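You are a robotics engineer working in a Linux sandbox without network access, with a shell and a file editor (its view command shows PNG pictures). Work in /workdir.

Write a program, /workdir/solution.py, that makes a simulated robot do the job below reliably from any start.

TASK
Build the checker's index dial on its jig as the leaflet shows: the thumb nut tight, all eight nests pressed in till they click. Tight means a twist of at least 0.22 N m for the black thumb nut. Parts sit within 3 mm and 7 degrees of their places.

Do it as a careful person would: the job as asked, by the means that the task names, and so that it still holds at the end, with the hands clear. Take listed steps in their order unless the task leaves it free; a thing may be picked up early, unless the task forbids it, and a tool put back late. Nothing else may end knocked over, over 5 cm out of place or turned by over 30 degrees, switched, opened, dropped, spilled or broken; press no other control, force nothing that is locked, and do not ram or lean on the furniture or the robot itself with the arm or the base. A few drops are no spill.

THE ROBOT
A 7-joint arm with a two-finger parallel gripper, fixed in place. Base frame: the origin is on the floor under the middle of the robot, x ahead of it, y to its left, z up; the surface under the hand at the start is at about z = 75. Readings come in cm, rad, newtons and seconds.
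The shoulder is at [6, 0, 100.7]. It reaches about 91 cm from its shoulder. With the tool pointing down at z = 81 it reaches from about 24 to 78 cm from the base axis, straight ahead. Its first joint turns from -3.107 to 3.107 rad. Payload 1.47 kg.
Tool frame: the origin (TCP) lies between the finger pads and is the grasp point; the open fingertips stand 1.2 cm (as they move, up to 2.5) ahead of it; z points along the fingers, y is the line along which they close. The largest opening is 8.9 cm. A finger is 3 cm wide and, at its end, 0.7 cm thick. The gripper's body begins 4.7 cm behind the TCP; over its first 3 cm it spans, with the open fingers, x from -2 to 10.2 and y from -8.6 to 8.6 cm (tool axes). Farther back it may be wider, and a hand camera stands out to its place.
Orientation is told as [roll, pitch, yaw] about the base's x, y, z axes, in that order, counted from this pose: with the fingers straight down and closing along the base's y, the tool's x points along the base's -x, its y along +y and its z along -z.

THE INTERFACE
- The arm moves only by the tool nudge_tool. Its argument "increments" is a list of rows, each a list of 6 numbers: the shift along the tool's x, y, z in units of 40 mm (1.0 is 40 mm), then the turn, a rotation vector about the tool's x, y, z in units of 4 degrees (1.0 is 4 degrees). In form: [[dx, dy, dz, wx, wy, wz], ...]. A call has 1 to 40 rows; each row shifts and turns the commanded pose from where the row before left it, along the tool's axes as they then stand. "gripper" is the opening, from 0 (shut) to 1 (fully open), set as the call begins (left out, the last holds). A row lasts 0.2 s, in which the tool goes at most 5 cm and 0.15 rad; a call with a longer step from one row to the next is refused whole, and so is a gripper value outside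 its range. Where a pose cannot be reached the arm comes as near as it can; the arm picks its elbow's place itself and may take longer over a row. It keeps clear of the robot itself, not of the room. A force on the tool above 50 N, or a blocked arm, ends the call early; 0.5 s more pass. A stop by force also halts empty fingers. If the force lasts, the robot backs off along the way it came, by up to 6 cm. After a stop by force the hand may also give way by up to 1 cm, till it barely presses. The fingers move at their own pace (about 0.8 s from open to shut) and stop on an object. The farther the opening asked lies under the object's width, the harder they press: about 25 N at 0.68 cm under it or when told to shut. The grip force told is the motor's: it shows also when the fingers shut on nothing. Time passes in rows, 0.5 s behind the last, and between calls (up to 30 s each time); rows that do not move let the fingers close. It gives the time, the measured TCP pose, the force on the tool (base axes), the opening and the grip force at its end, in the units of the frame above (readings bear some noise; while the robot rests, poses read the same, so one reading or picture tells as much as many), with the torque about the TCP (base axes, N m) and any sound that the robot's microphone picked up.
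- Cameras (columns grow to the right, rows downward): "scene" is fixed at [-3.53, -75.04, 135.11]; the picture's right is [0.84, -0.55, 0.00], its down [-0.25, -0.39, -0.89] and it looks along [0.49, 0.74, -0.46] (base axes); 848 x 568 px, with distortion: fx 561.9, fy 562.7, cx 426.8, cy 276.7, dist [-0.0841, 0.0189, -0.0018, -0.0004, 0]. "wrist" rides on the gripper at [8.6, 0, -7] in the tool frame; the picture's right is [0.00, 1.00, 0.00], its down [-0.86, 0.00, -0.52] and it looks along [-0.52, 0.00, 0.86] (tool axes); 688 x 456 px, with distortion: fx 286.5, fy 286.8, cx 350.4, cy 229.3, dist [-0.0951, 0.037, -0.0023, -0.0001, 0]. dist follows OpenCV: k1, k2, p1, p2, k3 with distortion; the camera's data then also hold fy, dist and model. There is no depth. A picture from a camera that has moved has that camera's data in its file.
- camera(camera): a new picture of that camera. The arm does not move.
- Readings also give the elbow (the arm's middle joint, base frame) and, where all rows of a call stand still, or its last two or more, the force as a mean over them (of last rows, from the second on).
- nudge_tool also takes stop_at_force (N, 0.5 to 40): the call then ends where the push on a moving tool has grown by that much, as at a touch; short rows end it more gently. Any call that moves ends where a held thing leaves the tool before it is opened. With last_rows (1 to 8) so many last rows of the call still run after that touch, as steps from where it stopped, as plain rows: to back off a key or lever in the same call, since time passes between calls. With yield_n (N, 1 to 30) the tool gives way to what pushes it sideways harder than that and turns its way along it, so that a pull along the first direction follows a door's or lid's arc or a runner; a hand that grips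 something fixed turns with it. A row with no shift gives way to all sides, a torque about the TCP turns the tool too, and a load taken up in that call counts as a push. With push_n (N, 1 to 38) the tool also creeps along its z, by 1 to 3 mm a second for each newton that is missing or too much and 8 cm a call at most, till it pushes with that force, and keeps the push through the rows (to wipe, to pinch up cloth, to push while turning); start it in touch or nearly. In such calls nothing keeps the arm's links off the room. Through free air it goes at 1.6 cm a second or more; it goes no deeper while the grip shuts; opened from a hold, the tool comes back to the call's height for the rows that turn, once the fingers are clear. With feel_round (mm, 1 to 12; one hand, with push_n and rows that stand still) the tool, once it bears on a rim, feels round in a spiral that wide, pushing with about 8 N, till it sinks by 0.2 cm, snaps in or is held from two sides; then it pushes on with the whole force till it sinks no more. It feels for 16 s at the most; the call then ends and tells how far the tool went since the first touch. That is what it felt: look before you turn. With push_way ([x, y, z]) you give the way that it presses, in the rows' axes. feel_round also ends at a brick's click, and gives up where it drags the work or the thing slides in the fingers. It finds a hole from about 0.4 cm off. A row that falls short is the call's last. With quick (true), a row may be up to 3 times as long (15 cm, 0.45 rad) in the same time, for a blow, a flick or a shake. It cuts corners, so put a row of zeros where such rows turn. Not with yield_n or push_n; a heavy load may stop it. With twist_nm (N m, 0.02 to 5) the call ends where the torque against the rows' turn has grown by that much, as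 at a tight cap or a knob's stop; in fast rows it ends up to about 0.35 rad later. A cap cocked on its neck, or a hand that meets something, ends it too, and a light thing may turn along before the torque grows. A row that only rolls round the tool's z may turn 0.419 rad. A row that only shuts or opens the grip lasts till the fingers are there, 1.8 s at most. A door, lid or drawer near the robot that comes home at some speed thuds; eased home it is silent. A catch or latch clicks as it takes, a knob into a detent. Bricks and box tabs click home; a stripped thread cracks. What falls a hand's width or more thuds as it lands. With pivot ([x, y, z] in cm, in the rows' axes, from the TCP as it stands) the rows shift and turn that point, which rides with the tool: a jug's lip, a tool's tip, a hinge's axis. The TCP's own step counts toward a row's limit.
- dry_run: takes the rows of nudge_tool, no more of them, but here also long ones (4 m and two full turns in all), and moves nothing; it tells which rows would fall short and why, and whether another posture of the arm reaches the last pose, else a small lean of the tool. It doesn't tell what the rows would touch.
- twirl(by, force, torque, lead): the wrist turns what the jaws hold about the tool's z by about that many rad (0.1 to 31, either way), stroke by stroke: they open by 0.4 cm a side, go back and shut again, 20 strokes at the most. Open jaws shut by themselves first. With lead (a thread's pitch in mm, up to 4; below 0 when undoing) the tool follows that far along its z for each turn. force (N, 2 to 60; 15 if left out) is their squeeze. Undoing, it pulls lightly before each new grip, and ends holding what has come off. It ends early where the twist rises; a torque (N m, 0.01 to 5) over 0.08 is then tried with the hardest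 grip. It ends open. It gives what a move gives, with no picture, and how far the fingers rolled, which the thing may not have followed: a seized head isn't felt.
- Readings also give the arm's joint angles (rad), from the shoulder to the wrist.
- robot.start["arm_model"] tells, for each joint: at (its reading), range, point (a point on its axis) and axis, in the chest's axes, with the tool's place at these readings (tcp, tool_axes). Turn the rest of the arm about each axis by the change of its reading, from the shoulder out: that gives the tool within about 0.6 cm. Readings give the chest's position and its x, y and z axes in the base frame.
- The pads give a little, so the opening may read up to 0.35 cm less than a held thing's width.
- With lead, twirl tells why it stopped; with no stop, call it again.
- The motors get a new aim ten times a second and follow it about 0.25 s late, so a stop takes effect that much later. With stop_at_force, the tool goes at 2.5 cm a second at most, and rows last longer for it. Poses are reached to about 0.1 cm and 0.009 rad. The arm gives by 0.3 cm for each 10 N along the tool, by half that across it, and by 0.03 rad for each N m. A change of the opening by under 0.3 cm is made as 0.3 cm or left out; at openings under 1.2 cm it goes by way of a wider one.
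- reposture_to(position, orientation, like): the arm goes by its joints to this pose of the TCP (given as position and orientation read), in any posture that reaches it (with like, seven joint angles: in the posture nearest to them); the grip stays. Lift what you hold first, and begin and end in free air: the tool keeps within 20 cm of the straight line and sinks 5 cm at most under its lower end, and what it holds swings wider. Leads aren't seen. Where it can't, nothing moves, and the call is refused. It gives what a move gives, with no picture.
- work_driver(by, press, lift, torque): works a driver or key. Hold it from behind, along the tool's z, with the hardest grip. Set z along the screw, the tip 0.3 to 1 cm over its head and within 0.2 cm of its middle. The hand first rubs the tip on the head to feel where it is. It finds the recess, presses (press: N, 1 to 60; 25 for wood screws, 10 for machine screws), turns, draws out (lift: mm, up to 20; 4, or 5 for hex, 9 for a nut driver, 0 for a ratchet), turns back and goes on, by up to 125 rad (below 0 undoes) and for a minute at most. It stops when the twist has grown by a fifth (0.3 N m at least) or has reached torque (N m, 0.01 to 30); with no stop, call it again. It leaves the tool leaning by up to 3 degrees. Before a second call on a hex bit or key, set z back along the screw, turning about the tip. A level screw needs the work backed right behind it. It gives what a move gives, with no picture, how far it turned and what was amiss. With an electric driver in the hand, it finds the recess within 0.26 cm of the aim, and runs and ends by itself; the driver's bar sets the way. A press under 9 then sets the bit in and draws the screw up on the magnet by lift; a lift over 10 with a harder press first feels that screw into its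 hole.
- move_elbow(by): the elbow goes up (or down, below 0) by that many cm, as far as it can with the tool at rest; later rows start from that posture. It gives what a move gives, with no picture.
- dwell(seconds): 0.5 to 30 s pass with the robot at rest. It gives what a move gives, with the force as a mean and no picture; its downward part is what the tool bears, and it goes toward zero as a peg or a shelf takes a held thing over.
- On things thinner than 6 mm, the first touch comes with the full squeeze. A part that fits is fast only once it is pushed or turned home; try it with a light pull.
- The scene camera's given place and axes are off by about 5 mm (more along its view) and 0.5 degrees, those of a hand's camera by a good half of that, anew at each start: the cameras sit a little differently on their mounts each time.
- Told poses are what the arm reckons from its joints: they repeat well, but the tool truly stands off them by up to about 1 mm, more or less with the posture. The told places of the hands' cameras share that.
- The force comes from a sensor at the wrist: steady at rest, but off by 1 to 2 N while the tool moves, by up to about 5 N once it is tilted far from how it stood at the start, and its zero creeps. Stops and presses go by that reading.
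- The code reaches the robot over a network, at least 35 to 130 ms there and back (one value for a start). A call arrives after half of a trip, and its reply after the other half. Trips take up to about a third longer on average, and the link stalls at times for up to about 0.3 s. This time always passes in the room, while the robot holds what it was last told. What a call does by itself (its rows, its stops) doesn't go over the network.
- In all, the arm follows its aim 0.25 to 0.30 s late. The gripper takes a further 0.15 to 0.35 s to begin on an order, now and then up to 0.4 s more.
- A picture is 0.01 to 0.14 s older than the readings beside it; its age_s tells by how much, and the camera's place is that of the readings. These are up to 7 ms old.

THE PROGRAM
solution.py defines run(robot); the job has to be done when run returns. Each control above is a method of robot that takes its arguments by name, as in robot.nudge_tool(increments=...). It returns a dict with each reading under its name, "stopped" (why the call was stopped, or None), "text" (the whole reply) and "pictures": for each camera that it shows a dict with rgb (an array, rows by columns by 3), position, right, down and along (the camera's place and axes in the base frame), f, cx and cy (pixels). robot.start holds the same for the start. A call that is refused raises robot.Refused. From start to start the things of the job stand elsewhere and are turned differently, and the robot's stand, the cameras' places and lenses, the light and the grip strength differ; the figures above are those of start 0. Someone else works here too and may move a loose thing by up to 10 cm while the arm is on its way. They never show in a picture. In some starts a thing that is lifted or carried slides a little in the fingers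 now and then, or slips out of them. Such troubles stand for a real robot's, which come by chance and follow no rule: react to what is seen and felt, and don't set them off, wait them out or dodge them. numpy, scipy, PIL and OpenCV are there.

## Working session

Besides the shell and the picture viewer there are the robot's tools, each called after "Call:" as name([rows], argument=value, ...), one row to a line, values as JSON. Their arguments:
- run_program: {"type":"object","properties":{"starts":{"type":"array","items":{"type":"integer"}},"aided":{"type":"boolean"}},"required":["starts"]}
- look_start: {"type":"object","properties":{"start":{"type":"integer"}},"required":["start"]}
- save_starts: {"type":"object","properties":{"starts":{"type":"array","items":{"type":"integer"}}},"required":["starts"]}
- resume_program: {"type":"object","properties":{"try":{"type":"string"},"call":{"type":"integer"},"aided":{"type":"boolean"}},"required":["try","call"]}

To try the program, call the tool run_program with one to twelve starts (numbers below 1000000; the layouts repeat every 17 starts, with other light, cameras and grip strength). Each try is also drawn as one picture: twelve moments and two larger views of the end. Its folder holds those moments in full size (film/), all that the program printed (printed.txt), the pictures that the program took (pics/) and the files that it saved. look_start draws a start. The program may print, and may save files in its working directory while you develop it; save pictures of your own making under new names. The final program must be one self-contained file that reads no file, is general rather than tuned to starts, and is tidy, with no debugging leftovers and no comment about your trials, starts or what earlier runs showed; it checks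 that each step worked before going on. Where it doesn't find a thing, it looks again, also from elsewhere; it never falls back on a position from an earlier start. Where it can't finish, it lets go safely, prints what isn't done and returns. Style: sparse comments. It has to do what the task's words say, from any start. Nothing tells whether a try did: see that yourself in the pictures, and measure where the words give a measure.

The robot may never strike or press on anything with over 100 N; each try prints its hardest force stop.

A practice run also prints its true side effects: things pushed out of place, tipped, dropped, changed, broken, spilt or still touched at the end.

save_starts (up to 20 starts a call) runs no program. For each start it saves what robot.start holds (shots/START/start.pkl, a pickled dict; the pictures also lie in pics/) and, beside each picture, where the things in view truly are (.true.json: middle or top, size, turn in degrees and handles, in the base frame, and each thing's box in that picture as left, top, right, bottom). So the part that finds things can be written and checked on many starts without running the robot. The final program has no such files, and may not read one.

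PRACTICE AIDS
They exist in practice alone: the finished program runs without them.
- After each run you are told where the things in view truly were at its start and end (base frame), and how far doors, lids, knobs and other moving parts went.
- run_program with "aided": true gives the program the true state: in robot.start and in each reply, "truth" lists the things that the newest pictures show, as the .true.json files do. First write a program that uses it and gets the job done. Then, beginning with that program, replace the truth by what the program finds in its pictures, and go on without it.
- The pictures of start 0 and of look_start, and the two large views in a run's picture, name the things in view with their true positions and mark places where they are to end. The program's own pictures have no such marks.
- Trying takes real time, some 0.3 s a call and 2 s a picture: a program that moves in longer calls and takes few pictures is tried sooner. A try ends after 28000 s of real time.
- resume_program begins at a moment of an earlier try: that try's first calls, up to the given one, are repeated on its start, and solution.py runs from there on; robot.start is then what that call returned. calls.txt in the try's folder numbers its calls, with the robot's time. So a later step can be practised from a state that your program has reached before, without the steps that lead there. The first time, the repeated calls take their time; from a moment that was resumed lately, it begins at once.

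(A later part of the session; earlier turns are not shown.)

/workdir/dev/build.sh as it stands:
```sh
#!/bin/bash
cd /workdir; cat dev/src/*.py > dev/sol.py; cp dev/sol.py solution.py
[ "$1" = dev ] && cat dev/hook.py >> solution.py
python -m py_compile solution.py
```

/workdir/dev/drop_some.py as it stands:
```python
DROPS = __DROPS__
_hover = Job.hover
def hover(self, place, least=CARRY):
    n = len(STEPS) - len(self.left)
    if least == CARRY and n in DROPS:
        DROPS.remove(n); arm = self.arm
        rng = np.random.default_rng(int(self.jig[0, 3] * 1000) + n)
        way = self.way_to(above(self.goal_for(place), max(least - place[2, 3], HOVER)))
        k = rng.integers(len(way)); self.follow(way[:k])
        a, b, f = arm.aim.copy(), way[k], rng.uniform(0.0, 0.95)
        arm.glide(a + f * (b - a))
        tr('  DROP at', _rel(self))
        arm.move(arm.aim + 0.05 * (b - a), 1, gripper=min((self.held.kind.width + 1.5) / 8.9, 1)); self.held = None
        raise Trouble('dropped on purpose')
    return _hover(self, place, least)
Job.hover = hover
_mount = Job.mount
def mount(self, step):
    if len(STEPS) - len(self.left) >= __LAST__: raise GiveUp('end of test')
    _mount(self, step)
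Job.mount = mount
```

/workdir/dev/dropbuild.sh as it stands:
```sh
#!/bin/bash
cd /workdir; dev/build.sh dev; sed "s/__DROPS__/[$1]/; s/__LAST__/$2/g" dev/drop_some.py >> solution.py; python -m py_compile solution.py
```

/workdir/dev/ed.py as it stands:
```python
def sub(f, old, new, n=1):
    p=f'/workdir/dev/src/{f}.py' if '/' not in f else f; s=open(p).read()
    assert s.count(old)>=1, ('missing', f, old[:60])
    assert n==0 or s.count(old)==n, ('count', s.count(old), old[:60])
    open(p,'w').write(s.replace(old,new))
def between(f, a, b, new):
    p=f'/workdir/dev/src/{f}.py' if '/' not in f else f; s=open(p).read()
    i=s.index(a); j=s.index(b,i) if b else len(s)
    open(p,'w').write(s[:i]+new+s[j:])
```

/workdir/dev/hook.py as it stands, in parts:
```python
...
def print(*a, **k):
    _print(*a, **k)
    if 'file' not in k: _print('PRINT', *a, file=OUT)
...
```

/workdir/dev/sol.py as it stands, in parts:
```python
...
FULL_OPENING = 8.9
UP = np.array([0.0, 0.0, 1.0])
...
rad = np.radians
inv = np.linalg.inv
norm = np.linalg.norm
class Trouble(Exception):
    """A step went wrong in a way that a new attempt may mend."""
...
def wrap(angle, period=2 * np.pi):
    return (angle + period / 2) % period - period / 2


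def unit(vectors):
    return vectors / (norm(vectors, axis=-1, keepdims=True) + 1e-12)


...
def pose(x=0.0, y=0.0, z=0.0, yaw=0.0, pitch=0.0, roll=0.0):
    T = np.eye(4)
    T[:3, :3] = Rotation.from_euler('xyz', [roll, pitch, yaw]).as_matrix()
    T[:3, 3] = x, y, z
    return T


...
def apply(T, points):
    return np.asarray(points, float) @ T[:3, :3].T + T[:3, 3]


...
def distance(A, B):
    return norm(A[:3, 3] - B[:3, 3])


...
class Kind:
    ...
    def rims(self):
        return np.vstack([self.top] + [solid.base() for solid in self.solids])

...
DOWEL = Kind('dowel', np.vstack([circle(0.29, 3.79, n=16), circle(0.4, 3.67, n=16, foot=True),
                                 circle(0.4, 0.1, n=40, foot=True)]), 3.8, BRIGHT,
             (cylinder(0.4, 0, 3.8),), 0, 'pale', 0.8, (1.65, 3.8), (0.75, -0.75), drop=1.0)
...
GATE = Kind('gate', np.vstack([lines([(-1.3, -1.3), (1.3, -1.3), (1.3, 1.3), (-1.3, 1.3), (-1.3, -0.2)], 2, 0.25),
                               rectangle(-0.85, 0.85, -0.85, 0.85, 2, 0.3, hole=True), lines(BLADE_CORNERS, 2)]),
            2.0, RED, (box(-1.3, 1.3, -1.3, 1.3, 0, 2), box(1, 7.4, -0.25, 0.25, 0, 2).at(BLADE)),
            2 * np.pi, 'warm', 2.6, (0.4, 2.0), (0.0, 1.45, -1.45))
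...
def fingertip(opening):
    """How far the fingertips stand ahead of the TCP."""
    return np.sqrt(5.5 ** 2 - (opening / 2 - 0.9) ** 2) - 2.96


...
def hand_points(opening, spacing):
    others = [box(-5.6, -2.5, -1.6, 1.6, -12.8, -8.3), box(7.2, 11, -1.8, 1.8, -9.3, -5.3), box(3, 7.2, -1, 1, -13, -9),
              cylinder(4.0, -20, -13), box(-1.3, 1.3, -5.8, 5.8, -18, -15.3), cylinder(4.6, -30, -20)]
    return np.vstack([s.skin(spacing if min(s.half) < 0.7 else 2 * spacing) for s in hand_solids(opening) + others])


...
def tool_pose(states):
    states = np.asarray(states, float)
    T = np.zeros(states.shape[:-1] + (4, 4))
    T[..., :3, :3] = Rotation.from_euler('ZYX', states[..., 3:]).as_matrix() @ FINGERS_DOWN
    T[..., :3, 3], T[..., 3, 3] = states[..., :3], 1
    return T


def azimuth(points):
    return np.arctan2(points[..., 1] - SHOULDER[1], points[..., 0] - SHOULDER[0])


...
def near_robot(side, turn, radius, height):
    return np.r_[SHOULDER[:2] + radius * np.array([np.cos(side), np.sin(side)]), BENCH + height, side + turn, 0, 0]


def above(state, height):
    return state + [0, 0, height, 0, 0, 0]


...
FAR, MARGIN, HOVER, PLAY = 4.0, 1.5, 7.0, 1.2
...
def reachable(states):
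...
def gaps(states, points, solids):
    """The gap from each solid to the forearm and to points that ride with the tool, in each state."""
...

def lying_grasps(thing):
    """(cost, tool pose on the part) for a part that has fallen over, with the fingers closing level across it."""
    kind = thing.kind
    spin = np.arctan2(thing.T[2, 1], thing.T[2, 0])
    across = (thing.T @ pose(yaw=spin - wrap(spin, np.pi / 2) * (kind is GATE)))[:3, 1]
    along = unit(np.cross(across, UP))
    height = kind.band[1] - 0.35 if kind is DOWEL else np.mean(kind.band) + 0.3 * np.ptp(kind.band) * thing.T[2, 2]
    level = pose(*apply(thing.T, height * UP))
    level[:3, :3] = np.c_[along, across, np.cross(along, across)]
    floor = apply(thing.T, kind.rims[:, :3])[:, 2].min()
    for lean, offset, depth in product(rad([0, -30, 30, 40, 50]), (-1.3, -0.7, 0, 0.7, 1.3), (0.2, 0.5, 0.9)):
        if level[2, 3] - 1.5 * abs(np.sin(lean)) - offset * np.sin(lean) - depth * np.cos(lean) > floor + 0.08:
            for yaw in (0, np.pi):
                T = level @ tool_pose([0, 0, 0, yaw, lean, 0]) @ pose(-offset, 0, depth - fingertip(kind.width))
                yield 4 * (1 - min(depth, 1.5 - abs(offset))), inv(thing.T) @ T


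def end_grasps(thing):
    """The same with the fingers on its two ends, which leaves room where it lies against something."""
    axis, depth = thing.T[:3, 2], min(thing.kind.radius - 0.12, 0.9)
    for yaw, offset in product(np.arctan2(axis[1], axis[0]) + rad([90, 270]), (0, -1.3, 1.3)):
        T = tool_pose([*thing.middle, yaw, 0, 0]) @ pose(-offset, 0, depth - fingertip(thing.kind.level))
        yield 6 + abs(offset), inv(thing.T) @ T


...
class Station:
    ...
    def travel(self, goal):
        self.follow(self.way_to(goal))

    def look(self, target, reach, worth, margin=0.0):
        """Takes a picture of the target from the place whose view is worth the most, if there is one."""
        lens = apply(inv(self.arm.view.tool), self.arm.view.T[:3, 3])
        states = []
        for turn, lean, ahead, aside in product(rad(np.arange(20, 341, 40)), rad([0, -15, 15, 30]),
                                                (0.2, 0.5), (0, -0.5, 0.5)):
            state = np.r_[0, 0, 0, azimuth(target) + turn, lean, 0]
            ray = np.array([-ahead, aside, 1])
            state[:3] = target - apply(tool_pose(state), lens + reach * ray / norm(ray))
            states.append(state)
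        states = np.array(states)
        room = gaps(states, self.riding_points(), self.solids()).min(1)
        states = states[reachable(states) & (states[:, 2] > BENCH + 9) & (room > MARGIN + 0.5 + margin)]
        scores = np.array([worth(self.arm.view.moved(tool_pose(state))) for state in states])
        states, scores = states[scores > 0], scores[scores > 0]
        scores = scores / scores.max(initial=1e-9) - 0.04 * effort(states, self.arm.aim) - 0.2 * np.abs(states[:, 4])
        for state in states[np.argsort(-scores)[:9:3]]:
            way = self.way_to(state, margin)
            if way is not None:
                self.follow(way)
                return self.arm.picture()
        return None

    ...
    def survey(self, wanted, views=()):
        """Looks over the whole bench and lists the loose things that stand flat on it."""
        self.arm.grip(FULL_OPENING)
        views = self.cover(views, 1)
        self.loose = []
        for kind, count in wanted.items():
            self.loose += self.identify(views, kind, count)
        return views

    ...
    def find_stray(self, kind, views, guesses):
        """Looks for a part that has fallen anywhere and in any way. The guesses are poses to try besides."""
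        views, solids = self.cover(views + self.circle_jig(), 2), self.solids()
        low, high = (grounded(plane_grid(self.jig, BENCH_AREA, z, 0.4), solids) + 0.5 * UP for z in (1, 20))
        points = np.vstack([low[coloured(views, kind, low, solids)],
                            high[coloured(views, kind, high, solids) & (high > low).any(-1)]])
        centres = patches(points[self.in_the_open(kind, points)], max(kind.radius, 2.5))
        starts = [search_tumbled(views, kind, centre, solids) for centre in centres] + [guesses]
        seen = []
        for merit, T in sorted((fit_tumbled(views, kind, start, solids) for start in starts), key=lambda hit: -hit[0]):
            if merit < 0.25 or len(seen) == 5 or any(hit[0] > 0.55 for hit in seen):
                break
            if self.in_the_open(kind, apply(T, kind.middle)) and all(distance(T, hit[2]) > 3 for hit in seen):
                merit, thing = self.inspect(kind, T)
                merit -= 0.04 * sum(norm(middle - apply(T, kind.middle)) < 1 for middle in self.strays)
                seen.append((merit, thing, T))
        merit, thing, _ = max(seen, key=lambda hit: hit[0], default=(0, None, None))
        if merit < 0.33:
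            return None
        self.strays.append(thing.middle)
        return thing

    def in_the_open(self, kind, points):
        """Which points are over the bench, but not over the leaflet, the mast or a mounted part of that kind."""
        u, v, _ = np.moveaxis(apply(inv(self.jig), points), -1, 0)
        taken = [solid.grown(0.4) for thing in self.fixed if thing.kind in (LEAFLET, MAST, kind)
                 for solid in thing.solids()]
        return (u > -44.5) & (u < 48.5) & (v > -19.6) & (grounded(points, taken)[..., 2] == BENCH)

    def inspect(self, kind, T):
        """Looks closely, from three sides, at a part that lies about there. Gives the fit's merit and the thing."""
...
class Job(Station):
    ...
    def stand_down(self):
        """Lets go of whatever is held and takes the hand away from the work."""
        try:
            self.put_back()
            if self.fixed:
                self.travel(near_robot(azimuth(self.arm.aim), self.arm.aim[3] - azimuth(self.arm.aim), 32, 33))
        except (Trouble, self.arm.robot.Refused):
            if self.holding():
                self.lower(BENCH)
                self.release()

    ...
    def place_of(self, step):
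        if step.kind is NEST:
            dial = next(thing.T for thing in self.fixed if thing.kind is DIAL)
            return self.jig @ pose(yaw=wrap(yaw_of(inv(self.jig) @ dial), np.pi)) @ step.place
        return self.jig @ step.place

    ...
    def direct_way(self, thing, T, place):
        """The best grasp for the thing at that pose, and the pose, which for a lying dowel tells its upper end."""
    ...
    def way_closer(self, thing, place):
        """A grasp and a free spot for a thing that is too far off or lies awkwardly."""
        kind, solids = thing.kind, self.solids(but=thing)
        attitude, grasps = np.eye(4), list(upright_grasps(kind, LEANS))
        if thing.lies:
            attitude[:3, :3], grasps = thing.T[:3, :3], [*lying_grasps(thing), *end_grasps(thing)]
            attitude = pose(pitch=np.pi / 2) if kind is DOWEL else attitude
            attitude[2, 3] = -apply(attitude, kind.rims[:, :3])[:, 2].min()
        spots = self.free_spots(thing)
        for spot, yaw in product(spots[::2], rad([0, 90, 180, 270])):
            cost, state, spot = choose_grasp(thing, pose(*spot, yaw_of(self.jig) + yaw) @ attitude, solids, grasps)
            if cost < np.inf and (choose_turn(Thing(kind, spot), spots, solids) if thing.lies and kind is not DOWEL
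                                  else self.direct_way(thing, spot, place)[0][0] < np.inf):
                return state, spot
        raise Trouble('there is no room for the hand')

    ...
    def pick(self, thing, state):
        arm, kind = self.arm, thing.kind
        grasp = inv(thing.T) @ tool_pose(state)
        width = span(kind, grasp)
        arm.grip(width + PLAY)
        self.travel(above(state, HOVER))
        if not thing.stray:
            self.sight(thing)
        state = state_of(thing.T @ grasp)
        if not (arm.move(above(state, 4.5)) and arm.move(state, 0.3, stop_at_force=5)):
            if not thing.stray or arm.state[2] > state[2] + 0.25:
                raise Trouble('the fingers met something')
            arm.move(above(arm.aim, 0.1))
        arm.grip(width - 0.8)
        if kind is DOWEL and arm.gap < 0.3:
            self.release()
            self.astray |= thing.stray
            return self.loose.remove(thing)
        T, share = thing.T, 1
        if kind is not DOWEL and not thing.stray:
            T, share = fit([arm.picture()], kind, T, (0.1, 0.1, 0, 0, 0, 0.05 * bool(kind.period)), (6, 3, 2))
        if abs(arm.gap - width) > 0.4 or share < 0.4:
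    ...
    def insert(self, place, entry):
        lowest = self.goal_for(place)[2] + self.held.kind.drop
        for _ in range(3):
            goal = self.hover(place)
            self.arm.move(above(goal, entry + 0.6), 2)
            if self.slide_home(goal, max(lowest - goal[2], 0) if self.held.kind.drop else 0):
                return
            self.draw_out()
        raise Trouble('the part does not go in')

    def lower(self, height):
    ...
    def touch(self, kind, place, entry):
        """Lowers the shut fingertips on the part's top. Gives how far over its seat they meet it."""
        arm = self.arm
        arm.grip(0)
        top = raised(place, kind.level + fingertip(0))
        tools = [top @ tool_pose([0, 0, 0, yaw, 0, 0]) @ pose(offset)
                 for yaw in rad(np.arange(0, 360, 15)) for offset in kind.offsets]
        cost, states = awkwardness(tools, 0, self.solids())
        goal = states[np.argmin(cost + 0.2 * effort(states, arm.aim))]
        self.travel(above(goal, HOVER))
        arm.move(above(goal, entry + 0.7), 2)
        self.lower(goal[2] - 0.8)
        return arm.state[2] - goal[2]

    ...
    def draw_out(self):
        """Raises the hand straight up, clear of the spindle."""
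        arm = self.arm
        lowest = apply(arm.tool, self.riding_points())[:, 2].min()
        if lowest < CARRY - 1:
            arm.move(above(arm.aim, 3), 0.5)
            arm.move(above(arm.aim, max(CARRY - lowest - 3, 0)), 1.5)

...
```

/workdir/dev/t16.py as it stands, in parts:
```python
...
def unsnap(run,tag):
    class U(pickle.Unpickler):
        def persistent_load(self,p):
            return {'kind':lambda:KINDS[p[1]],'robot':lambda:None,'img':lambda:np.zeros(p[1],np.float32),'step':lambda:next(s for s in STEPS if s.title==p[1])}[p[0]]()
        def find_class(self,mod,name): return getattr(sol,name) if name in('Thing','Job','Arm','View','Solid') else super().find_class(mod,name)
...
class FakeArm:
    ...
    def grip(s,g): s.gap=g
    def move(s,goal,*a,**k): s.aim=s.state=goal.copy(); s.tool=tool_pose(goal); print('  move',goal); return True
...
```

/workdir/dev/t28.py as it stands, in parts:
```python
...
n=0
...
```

```bash
cd /workdir && grep -n "grip(" dev/src/*.py | grep -v "def \|check_grip"; cat > /tmp/e4.py <<'EOF'
import sys; sys.path.insert(0,'/workdir/dev')
from ed import *
sub('f_station','''    def look(self, target''','''    def rest(self):
        side = azimuth(self.arm.aim)
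        return near_robot(side, self.arm.aim[3] - side, 32, 33)

    def set_jaws(self, opening):
        """Changes the opening of the empty hand where there is room for that."""
        swept = np.vstack([hand_points(round(gap, 1), 1.5) for gap in np.linspace(self.arm.gap, opening, 5)])
        states = np.array([above(self.arm.aim, height) for height in (0, 3, 6, 12)] + [self.rest()])
        roomy = reachable(states) & (gaps(states, swept, self.solids()).min(1) > 1)
        if abs(opening - self.arm.gap) > 0.3 and not roomy[0]:
            self.travel(states[np.argmax(roomy) or -1])
        self.arm.grip(opening)

    def look(self, target''')
sub('f_station','''        self.arm.grip(FULL_OPENING)
        views = self.cover''','''        self.set_jaws(FULL_OPENING)
        views = self.cover''')
sub('g_job','self.travel(near_robot(azimuth(self.arm.aim), self.arm.aim[3] - azimuth(self.arm.aim), 32, 33))','self.travel(self.rest())')
sub('g_job','''        arm.grip(width + PLAY)
        self.travel''','''        self.set_jaws(width + PLAY)
        self.travel''')
sub('g_job','''        arm.grip(0)
''','''        self.set_jaws(0)
''')
sub('g_job','''        self.draw_out()
        arm.grip(FULL_OPENING)
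''','''        self.draw_out()
        self.set_jaws(FULL_OPENING)
''')
sub('g_job','''        if not (arm.move(above(state, 4.5)) and arm.move(state, 0.3, stop_at_force=5)):
            if not thing.stray or arm.state[2] > state[2] + 0.25:
                raise Trouble('the fingers met something')
            arm.move(above(arm.aim, 0.1))
''','''        reached = arm.move(above(state, 4.5)) and arm.move(state, 0.3, stop_at_force=5)
        if reached and kind is DOWEL and thing.lies:
            reached = arm.move(above(state, -0.5), 0.05, stop_at_force=4)
        if not reached:
            if not thing.stray or arm.state[2] > state[2] + 0.25:
                raise Trouble('the fingers met something')
            arm.move(above(arm.aim, 0.1))
''')
between('e_planning','def lying_grasps(','def end_grasps(','''def lying_grasps(thing):
    """(cost, tool pose on the part) for a part that has fallen over, with the fingers closing level across it."""
    kind = thing.kind
    spin = np.arctan2(thing.T[2, 1], thing.T[2, 0])
    across = (thing.T @ pose(yaw=spin - wrap(spin, np.pi / 2) * (kind is GATE)))[:3, 1]
    along = unit(np.cross(across, UP))
    floor = apply(thing.T, kind.rims[:, :3])[:, 2].min()
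    heights = [np.mean(kind.band) + 0.3 * np.ptp(kind.band) * thing.T[2, 2]]
    if kind is DOWEL:
        heights = kind.level - 0.35, kind.level / 2
    for height, lean, offset, depth in product(heights, rad([0, -30, 30, 40, 50]), (-1.3, -0.7, 0, 0.7, 1.3),
                                               (0.2, 0.5, 0.9)):
        level = pose(*apply(thing.T, height * UP))
        level[:3, :3] = np.c_[along, across, np.cross(along, across)]
        if level[2, 3] - 1.5 * abs(np.sin(lean)) - offset * np.sin(lean) - depth * np.cos(lean) > floor + 0.08:
            for yaw in (0, np.pi):
                T = level @ tool_pose([0, 0, 0, yaw, lean, 0]) @ pose(-offset, 0, depth - fingertip(kind.width))
                yield 4 * (1 - min(depth, 1.5 - abs(offset))), inv(thing.T) @ T


''')
between('f_station','''        seen = []
''','    def in_the_open(','''        tried, seen = [], []
        for merit, T in sorted((fit_tumbled(views, kind, start, solids) for start in starts), key=lambda hit: -hit[0]):
            if merit < 0.25 or len(tried) == 5 or any(rank > (0.4 if kind is DOWEL else 0.55) for rank, _ in seen):
                break
            if self.in_the_open(kind, apply(T, kind.middle)) and all(distance(T, other) > 3 for other in tried):
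                tried.append(T)
                merit, thing = self.inspect(kind, T)
                if merit > 0.33:
                    seen.append((merit - 0.04 * sum(norm(spot - thing.middle) < 1 for spot in self.strays), thing))
        _, thing = max(seen, key=lambda hit: hit[0], default=(0, None))
        self.strays += [thing.middle] if thing else []
        return thing

''')
EOF
python /tmp/e4.py && dev/build.sh dev && cat > dev/t34.py <<'EOF'
from t16 import *
for tag in ('t2_567','t2_934','t2_1254','t3_2957','t3_3270'):
    j=unsnap('029_start18',tag); j.arm=FakeArm(j.arm); place=j.place_of(j.left[0])
    t=next(t for t in j.loose if t.stray); t0=time.time()
    (c,s,tg),T=j.direct_way(t,t.T,place)
    f=lambda s:(apply(inv(j.jig),s[:3]).round(2),np.degrees([s[3]-azimuth(s),s[4],s[5]]).round(),(inv(tool_pose(s))@np.r_[t.middle,1])[:3].round(2))
    print(tag,apply(inv(j.jig)@t.T,[[0,0,0],[0,0,3.8]]).round(1).tolist(),c,s is not None and f(s))
    if c==np.inf:
        try: s,spot=j.way_closer(t,place); print('  closer',f(s))
        except Trouble: print('  FAIL')
    print('   ',time.time()-t0)
EOF
cd dev; python t34.py
```

```text
dev/src/f_station.py:146:        self.arm.grip(FULL_OPENING)
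dev/src/g_job.py:170:        arm.grip(width + PLAY)
dev/src/g_job.py:179:        arm.grip(width - 0.8)
dev/src/g_job.py:267:        arm.grip(0)
dev/src/g_job.py:286:        arm.grip(FULL_OPENING)
dev/src/g_job.py:337:            self.arm.grip(span(self.held.kind, inv(self.held.T)) + PLAY)
dev/src/g_job.py:357:            self.arm.grip(min(self.arm.gap + PLAY, FULL_OPENING))
t2_567 [[7.0, 3.3, 1.5], [3.3, 2.6, 2.1]] inf False
  closer (array([4.93, 2.9 , 4.32]), array([96., -0., -0.]), array([0.23, 0.  , 2.55]))
    1.9642829895019531
t2_934 [[3.3, 2.4, 1.6], [7.0, 3.1, 2.0]] inf False
  FAIL
    23.383864402770996
t2_1254 [[3.3, 2.4, 1.5], [7.0, 3.1, 1.9]] inf False
  FAIL
    22.393730640411377
t3_2957 [[7.0, 3.1, 1.5], [3.3, 2.4, 1.6]] inf False
  closer (array([5.85, 2.88, 3.88]), array([97.,  0., -0.]), array([-0.7 , -0.  ,  2.32]))
    1.215261459350586
t3_3270 [[3.5, -5.1, 0.5], [1.6, -8.4, 0.6]] 8.79052950166791 (array([ 1.32, -8.88,  3.04]), array([140.,  50.,  -0.]), array([-0.33, -0.  ,  3.53]))
    0.2041771411895752
```

```bash
cd /workdir && cat > /tmp/e5.py <<'EOF'
import sys; sys.path.insert(0,'/workdir/dev')
from ed import *
sub('g_job','attitude[2, 3] = -apply(attitude, kind.rims[:, :3])[:, 2].min()','attitude[2, 3] = 0.3 - apply(attitude, kind.rims[:, :3])[:, 2].min()')
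EOF
python /tmp/e5.py && dev/build.sh dev && cd dev && python t34.py; python t28.py
```

```text
t2_567 [[7.0, 3.3, 1.5], [3.3, 2.6, 2.1]] inf False
  closer (array([4.93, 2.9 , 4.32]), array([96., -0., -0.]), array([0.23, 0.  , 2.55]))
    1.975275993347168
t2_934 [[3.3, 2.4, 1.6], [7.0, 3.1, 2.0]] inf False
  closer (array([5.95, 2.95, 4.27]), array([98., -0., -0.]), array([-0.84, -0.  ,  2.48]))
    1.732738971710205
t2_1254 [[3.3, 2.4, 1.5], [7.0, 3.1, 1.9]] inf False
  closer (array([5.36, 2.81, 4.16]), array([98.,  0., -0.]), array([-0.24,  0.  ,  2.48]))
    1.6727242469787598
t3_2957 [[7.0, 3.1, 1.5], [3.3, 2.4, 1.6]] inf False
  closer (array([5.85, 2.88, 3.88]), array([97.,  0., -0.]), array([-0.7 , -0.  ,  2.32]))
    1.122274398803711
t3_3270 [[3.5, -5.1, 0.5], [1.6, -8.4, 0.6]] 8.79052950166791 (array([ 1.32, -8.88,  3.04]), array([140.,  50.,  -0.]), array([-0.33, -0.  ,  3.53]))
    0.17586040496826172
[('dial', array([-23.9,  -8. ])), ('gate', array([40.8, 20.9])), ('dowel', array([27.8,  5.8])), ('dowel', array([26. ,  4.7])), ('dowel', array([29.7,  7. ])), ('clamp', array([-12.7,   4.7])), ('thumb', array([-39.5,  10.6])), ('jig', array([0., 0.])), ('leafl', array([-12.8,  10.8])), ('mast', array([28. , 13.2])), ('thrus', array([0., 0.])), ('hub', array([0., 0.]))]
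direct direct direct closer direct direct direct direct closer closer closer direct direct direct direct direct closer closer direct direct closer closer direct direct direct closer closer direct direct direct direct closer direct direct closer direct closer direct direct closer closer closer 
```

```bash
cd /workdir; dev/dropbuild.sh 2,3 4
```

```text
(no output)
```

Call:
run_program(starts=[26,27,28,29,30,31], aided=true)

```text
start 26: the program ran to its end; ended at 922 s after 556 calls; force stops 0; side effects: none; picture: runs/030_start26/film.png
truly, at the start (base frame, cm): bronze thrust ring middle [52.9, -3.5, 75.5], turned -93.0 degrees; dial hub middle [29.3, 34.9, 76.2], turned -23.0 degrees; index dial middle [37.8, 17.1, 76.1], turned -79.0 degrees; steel clamp ring middle [45.2, 33.5, 75.5], turned 3.0 degrees; steel dowel middle [52.4, -21.0, 77.4], turned -85.0 degrees; steel dowel middle [52.8, -25.4, 77.4], turned -85.0 degrees; yellow reject gate middle [51.8, -40.3, 76.0], turned 29.0 degrees; red nest middle [33.4, -24.8, 76.3], turned -86.0 degrees; red nest middle [33.8, -30.0, 76.3], turned -86.0 degrees; red nest middle [34.2, -35.2, 76.3], turned -86.0 degrees; red nest middle [34.6, -40.3, 76.3], turned -86.0 degrees; red nest middle [38.8, -24.4, 76.3], turned -86.0 degrees; red nest middle [39.2, -29.6, 76.3], turned -86.0 degrees; red nest middle [39.6, -34.8, 76.3], turned -86.0 degrees; red nest middle [40.0, -39.9, 76.3], turned -86.0 degrees; black thumb nut middle [52.8, 15.0, 76.1], turned 76.0 degrees
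truly, at the end (base frame, cm): bronze thrust ring middle [44.8, -1.0, 77.5], turned -60.0 degrees; dial hub middle [44.8, -1.0, 79.2], turned -89.0 degrees; index dial middle [37.8, 17.1, 76.1], turned -79.0 degrees; steel clamp ring middle [45.2, 33.5, 75.5], turned 3.0 degrees; steel dowel middle [44.8, 0.9, 79.9], turned 51.0 degrees; steel dowel middle [44.8, -2.9, 79.9], turned -11.0 degrees; yellow reject gate middle [51.8, -40.3, 76.0], turned 29.0 degrees; red nest middle [33.4, -24.8, 76.3], turned -86.0 degrees; red nest middle [33.8, -30.0, 76.3], turned -86.0 degrees; red nest middle [34.2, -35.2, 76.3], turned -86.0 degrees; red nest middle [34.6, -40.3, 76.3], turned -86.0 degrees; red nest middle [38.8, -24.4, 76.3], turned -86.0 degrees; red nest middle [39.2, -29.6, 76.3], turned -86.0 degrees; red nest middle [39.6, -34.8, 76.3], turned -86.0 degrees; red nest middle [40.0, -39.9, 76.3], turned -86.0 degrees; black thumb nut middle [52.8, 15.0, 76.1], turned 76.0 degrees
dowel 1 in the hub: dropped on purpose
dowel 2 in the hub: dropped on purpose
Stopping: end of test
Not done: dial on the dowels; clamp ring on the dial; thumb nut tight; nest 1 clicked in; nest 2 clicked in; nest 3 clicked in; nest 4 clicked in; nest 5 clicked in; nest 6 clicked in; nest 7 clicked in; nest 8 clicked in; gate on the post

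start 27: the program ran to its end; ended at 1778 s after 1044 calls; force stops 1, the hardest at 54 N; side effects: none; picture: runs/030_start27/film.png
truly, at the start (base frame, cm): bronze thrust ring middle [35.8, -18.8, 75.5], turned -144.0 degrees; dial hub middle [52.6, 17.5, 76.2], turned -90.0 degrees; index dial middle [35.4, 8.9, 76.1], turned 31.0 degrees; steel clamp ring middle [47.9, 28.2, 75.5], turned -11.0 degrees; steel dowel middle [52.9, -32.5, 77.4], turned -84.0 degrees; steel dowel middle [53.4, -36.9, 77.4], turned -84.0 degrees; yellow reject gate middle [57.3, -24.1, 76.0], turned 26.0 degrees; red nest middle [37.5, -35.4, 76.3], turned -91.0 degrees; red nest middle [37.4, -40.6, 76.3], turned -91.0 degrees; red nest middle [37.3, -45.8, 76.3], turned -91.0 degrees; red nest middle [37.1, -51.0, 76.3], turned -91.0 degrees; red nest middle [42.9, -35.5, 76.3], turned -91.0 degrees; red nest middle [42.8, -40.7, 76.3], turned -91.0 degrees; red nest middle [42.7, -45.9, 76.3], turned -91.0 degrees; red nest middle [42.5, -51.1, 76.3], turned -91.0 degrees; black thumb nut middle [32.6, 27.2, 76.1], turned 160.0 degrees
truly, at the end (base frame, cm): bronze thrust ring middle [44.8, -11.0, 77.5], turned -150.0 degrees; dial hub middle [44.8, -11.0, 79.2], turned -89.0 degrees; index dial middle [35.4, 8.9, 76.1], turned 31.0 degrees; steel clamp ring middle [47.9, 28.2, 75.5], turned -11.0 degrees; steel dowel middle [44.8, -9.1, 79.9], turned -123.0 degrees; steel dowel middle [44.8, -12.9, 79.9], turned 81.0 degrees; yellow reject gate middle [57.3, -24.1, 76.0], turned 26.0 degrees; red nest middle [37.5, -35.4, 76.3], turned -91.0 degrees; red nest middle [37.4, -40.6, 76.3], turned -91.0 degrees; red nest middle [37.3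, -45.8, 76.3], turned -91.0 degrees; red nest middle [37.1, -51.0, 76.3], turned -91.0 degrees; red nest middle [42.9, -35.5, 76.3], turned -91.0 degrees; red nest middle [42.8, -40.7, 76.3], turned -91.0 degrees; red nest middle [42.7, -45.9, 76.3], turned -91.0 degrees; red nest middle [42.5, -51.1, 76.3], turned -91.0 degrees; black thumb nut middle [32.6, 27.2, 76.1], turned 160.0 degrees
dowel 1 in the hub: dropped on purpose
dowel 1 in the hub: the part could not be lifted
dowel 1 in the hub: there is no room for the hand
dowel 2 in the hub: dropped on purpose
dowel 2 in the hub: the fingers met something
Stopping: end of test
Not done: dial on the dowels; clamp ring on the dial; thumb nut tight; nest 1 clicked in; nest 2 clicked in; nest 3 clicked in; nest 4 clicked in; nest 5 clicked in; nest 6 clicked in; nest 7 clicked in; nest 8 clicked in; gate on the post

start 28: the program ran to its end; ended at 1147 s after 655 calls; force stops 0; side effects: none; picture: runs/030_start28/film.png
truly, at the start (base frame, cm): bronze thrust ring middle [43.2, 47.6, 75.5], turned -147.0 degrees; dial hub middle [38.2, 56.1, 76.2], turned 145.0 degrees; index dial middle [23.3, 48.3, 76.1], turned 55.0 degrees; steel clamp ring middle [23.2, 69.4, 75.5], turned -62.0 degrees; steel dowel middle [68.6, 26.0, 77.4], turned -34.0 degrees; steel dowel middle [72.3, 23.6, 77.4], turned -34.0 degrees; yellow reject gate middle [70.1, 41.0, 76.0], turned -172.0 degrees; red nest middle [54.8, 18.0, 76.3], turned -61.0 degrees; red nest middle [57.3, 13.5, 76.3], turned -61.0 degrees; red nest middle [59.9, 9.0, 76.3], turned -61.0 degrees; red nest middle [62.5, 4.4, 76.3], turned -61.0 degrees; red nest middle [59.5, 20.7, 76.3], turned -61.0 degrees; red nest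 middle [62.0, 16.1, 76.3], turned -61.0 degrees; red nest middle [64.6, 11.6, 76.3], turned -61.0 degrees; red nest middle [67.2, 7.1, 76.3], turned -61.0 degrees; black thumb nut middle [8.8, 57.7, 76.1], turned -82.0 degrees
truly, at the end (base frame, cm): bronze thrust ring middle [46.6, 38.1, 77.5], turned -147.0 degrees; dial hub middle [46.6, 38.0, 79.2], turned 135.0 degrees; index dial middle [23.3, 48.3, 76.1], turned 55.0 degrees; steel clamp ring middle [23.2, 69.4, 75.5], turned -62.0 degrees; steel dowel middle [45.2, 39.4, 79.9], turned 50.0 degrees; steel dowel middle [47.9, 36.6, 79.9], turned 148.0 degrees; yellow reject gate middle [70.1, 41.0, 76.0], turned -172.0 degrees; red nest middle [54.8, 18.0, 76.3], turned -61.0 degrees; red nest middle [57.3, 13.5, 76.3], turned -61.0 degrees; red nest middle [59.9, 9.0, 76.3], turned -61.0 degrees; red nest middle [62.5, 4.4, 76.3], turned -61.0 degrees; red nest middle [59.5, 20.7, 76.3], turned -61.0 degrees; red nest middle [62.0, 16.1, 76.3], turned -61.0 degrees; red nest middle [64.6, 11.6, 76.3], turned -61.0 degrees; red nest middle [67.2, 7.1, 76.3], turned -61.0 degrees; black thumb nut middle [8.8, 57.7, 76.1], turned -82.0 degrees
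dowel 1 in the hub: dropped on purpose
dowel 2 in the hub: dropped on purpose
dowel 2 in the hub: the part is not in sight
Stopping: end of test
Not done: dial on the dowels; clamp ring on the dial; thumb nut tight; nest 1 clicked in; nest 2 clicked in; nest 3 clicked in; nest 4 clicked in; nest 5 clicked in; nest 6 clicked in; nest 7 clicked in; nest 8 clicked in; gate on the post

start 29: the program ran to its end; ended at 2238 s after 1366 calls; force stops 0; side effects: none; picture: runs/030_start29/film.png
truly, at the start (base frame, cm): bronze thrust ring middle [20.9, 37.0, 75.5], turned -31.0 degrees; dial hub middle [27.3, 57.3, 76.2], turned -75.0 degrees; index dial middle [11.7, 51.9, 76.1], turned -41.0 degrees; steel clamp ring middle [-1.2, 60.3, 75.5], turned 100.0 degrees; steel dowel middle [55.3, 33.3, 77.4], turned -43.0 degrees; steel dowel middle [58.5, 30.3, 77.4], turned -43.0 degrees; yellow reject gate middle [75.7, 23.0, 76.0], turned -63.0 degrees; red nest middle [45.9, 20.4, 76.3], turned -44.0 degrees; red nest middle [49.6, 16.7, 76.3], turned -44.0 degrees; red nest middle [53.3, 13.1, 76.3], turned -44.0 degrees; red nest middle [57.0, 9.5, 76.3], turned -44.0 degrees; red nest middle [49.6, 24.2, 76.3], turned -44.0 degrees; red nest middle [53.3, 20.6, 76.3], turned -44.0 degrees; red nest middle [57.1, 17.0, 76.3], turned -44.0 degrees; red nest middle [60.8, 13.3, 76.3], turned -44.0 degrees; black thumb nut middle [8.8, 67.4, 76.1], turned 45.0 degrees
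truly, at the end (base frame, cm): bronze thrust ring middle [35.9, 41.6, 77.5], turned -29.0 degrees; dial hub middle [35.9, 41.6, 79.2], turned -45.0 degrees; index dial middle [11.7, 51.9, 76.1], turned -41.0 degrees; steel clamp ring middle [-1.2, 60.3, 75.5], turned 100.0 degrees; steel dowel middle [51.0, 35.3, 76.9], turned -45.0 degrees; steel dowel middle [58.5, 30.3, 77.4], turned -43.0 degrees; yellow reject gate middle [75.7, 23.0, 76.0], turned -63.0 degrees; red nest middle [45.9, 20.4, 76.3], turned -44.0 degrees; red nest middle [49.6, 16.7, 76.3], turned -44.0 degrees; red nest middle [53.3, 13.1, 76.3], turned -44.0 degrees; red nest middle [57.0, 9.5, 76.3], turned -44.0 degrees; red nest middle [49.6, 24.2, 76.3], turned -44.0 degrees; red nest middle [53.3, 20.6, 76.3], turned -44.0 degrees; red nest middle [57.1, 17.0, 76.3], turned -44.0 degrees; red nest middle [60.8, 13.3, 76.3], turned -44.0 degrees; black thumb nut middle [8.8, 67.4, 76.1], turned 45.0 degrees
dowel 1 in the hub: dropped on purpose
dowel 1 in the hub: the fingers met something
dowel 1 in the hub: the fingers met something
dowel 1 in the hub: the fingers met something
dowel 1 in the hub: the fingers met something
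dowel 1 in the hub: the fingers met something
dowel 1 in the hub: the fingers met something
dowel 1 in the hub: the fingers met something
Stopping: dowel 1 in the hub failed again and again
Not done: dowel 1 in the hub; dowel 2 in the hub; dial on the dowels; clamp ring on the dial; thumb nut tight; nest 1 clicked in; nest 2 clicked in; nest 3 clicked in; nest 4 clicked in; nest 5 clicked in; nest 6 clicked in; nest 7 clicked in; nest 8 clicked in; gate on the post

start 30: the program ran to its end; ended at 1495 s after 920 calls; force stops 0; side effects: none; picture: runs/030_start30/film.png
truly, at the start (base frame, cm): bronze thrust ring middle [28.7, 58.7, 75.5], turned 146.0 degrees; dial hub middle [19.2, 67.4, 76.2], turned -39.0 degrees; index dial middle [14.6, 50.9, 76.1], turned -32.0 degrees; steel clamp ring middle [13.1, 71.6, 75.5], turned -38.0 degrees; steel dowel middle [52.6, 32.1, 77.4], turned -75.0 degrees; steel dowel middle [53.8, 27.9, 77.4], turned -75.0 degrees; yellow reject gate middle [73.6, 19.5, 76.0], turned -124.0 degrees; red nest middle [43.6, 13.5, 76.3], turned -43.0 degrees; red nest middle [47.4, 10.0, 76.3], turned -43.0 degrees; red nest middle [51.2, 6.4, 76.3], turned -43.0 degrees; red nest middle [55.0, 2.9, 76.3], turned -43.0 degrees; red nest middle [47.3, 17.5, 76.3], turned -43.0 degrees; red nest middle [51.1, 13.9, 76.3], turned -43.0 degrees; red nest middle [54.9, 10.4, 76.3], turned -43.0 degrees; red nest middle [58.7, 6.8, 76.3], turned -43.0 degrees; black thumb nut middle [4.9, 65.1, 76.1], turned 20.0 degrees
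truly, at the end (base frame, cm): bronze thrust ring middle [35.9, 41.6, 77.5], turned 148.0 degrees; dial hub middle [35.9, 41.6, 79.2], turned -45.0 degrees; index dial middle [14.6, 50.9, 76.1], turned -32.0 degrees; steel clamp ring middle [13.1, 71.6, 75.5], turned -38.0 degrees; steel dowel middle [37.2, 40.3, 79.9], turned 53.0 degrees; steel dowel middle [34.6, 42.9, 79.9], turned -136.0 degrees; yellow reject gate middle [73.6, 19.5, 76.0], turned -124.0 degrees; red nest middle [43.6, 13.5, 76.3], turned -43.0 degrees; red nest middle [47.4, 10.0, 76.3], turned -43.0 degrees; red nest middle [51.2, 6.4, 76.3], turned -43.0 degrees; red nest middle [55.0, 2.9, 76.3], turned -43.0 degrees; red nest middle [47.3, 17.5, 76.3], turned -43.0 degrees; red nest middle [51.1, 13.9, 76.3], turned -43.0 degrees; red nest middle [54.9, 10.4, 76.3], turned -43.0 degrees; red nest middle [58.7, 6.8, 76.3], turned -43.0 degrees; black thumb nut middle [5.6, 64.9, 76.1], turned 21.0 degrees
dowel 1 in the hub: dropped on purpose
dowel 2 in the hub: the part is not in sight
dowel 2 in the hub: the part is not in sight
dowel 2 in the hub: dropped on purpose
Stopping: end of test
Not done: dial on the dowels; clamp ring on the dial; thumb nut tight; nest 1 clicked in; nest 2 clicked in; nest 3 clicked in; nest 4 clicked in; nest 5 clicked in; nest 6 clicked in; nest 7 clicked in; nest 8 clicked in; gate on the post

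start 31: the program ran to its end; ended at 826 s after 472 calls; force stops 0; side effects: none; picture: runs/030_start31/film.png
truly, at the start (base frame, cm): bronze thrust ring middle [50.8, 34.2, 75.5], turned 17.0 degrees; dial hub middle [32.5, 9.5, 76.2], turned 10.0 degrees; index dial middle [34.0, 31.7, 76.1], turned -89.0 degrees; steel clamp ring middle [48.1, 43.5, 75.5], turned 20.0 degrees; steel dowel middle [52.2, -20.9, 77.4], turned -74.0 degrees; steel dowel middle [53.4, -25.1, 77.4], turned -74.0 degrees; yellow reject gate middle [51.3, -36.2, 76.0], turned 13.0 degrees; red nest middle [31.8, -19.2, 76.3], turned -86.0 degrees; red nest middle [32.2, -24.4, 76.3], turned -86.0 degrees; red nest middle [32.6, -29.5, 76.3], turned -86.0 degrees; red nest middle [33.0, -34.7, 76.3], turned -86.0 degrees; red nest middle [37.1, -18.8, 76.3], turned -86.0 degrees; red nest middle [37.5, -24.0, 76.3], turned -86.0 degrees; red nest middle [37.9, -29.1, 76.3], turned -86.0 degrees; red nest middle [38.3, -34.3, 76.3], turned -86.0 degrees; black thumb nut middle [31.0, 45.2, 76.1], turned -49.0 degrees
truly, at the end (base frame, cm): bronze thrust ring middle [44.8, 4.1, 77.5], turned 14.0 degrees; dial hub middle [44.8, 4.0, 79.2], turned 90.0 degrees; index dial middle [34.0, 31.7, 76.1], turned -89.0 degrees; steel clamp ring middle [48.1, 43.5, 75.5], turned 20.0 degrees; steel dowel middle [44.8, 5.9, 79.9], turned 65.0 degrees; steel dowel middle [44.8, 2.1, 79.9], turned 61.0 degrees; yellow reject gate middle [51.3, -36.2, 76.0], turned 13.0 degrees; red nest middle [31.8, -19.2, 76.3], turned -86.0 degrees; red nest middle [32.2, -24.4, 76.3], turned -86.0 degrees; red nest middle [32.6, -29.5, 76.3], turned -86.0 degrees; red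 nest middle [33.0, -34.7, 76.3], turned -86.0 degrees; red nest middle [37.1, -18.8, 76.3], turned -86.0 degrees; red nest middle [37.5, -24.0, 76.3], turned -86.0 degrees; red nest middle [37.9, -29.1, 76.3], turned -86.0 degrees; red nest middle [38.3, -34.3, 76.3], turned -86.0 degrees; black thumb nut middle [31.0, 45.2, 76.1], turned -49.0 degrees
dowel 1 in the hub: dropped on purpose
dowel 2 in the hub: dropped on purpose
Stopping: end of test
Not done: dial on the dowels; clamp ring on the dial; thumb nut tight; nest 1 clicked in; nest 2 clicked in; nest 3 clicked in; nest 4 clicked in; nest 5 clicked in; nest 6 clicked in; nest 7 clicked in; nest 8 clicked in; gate on the post
```

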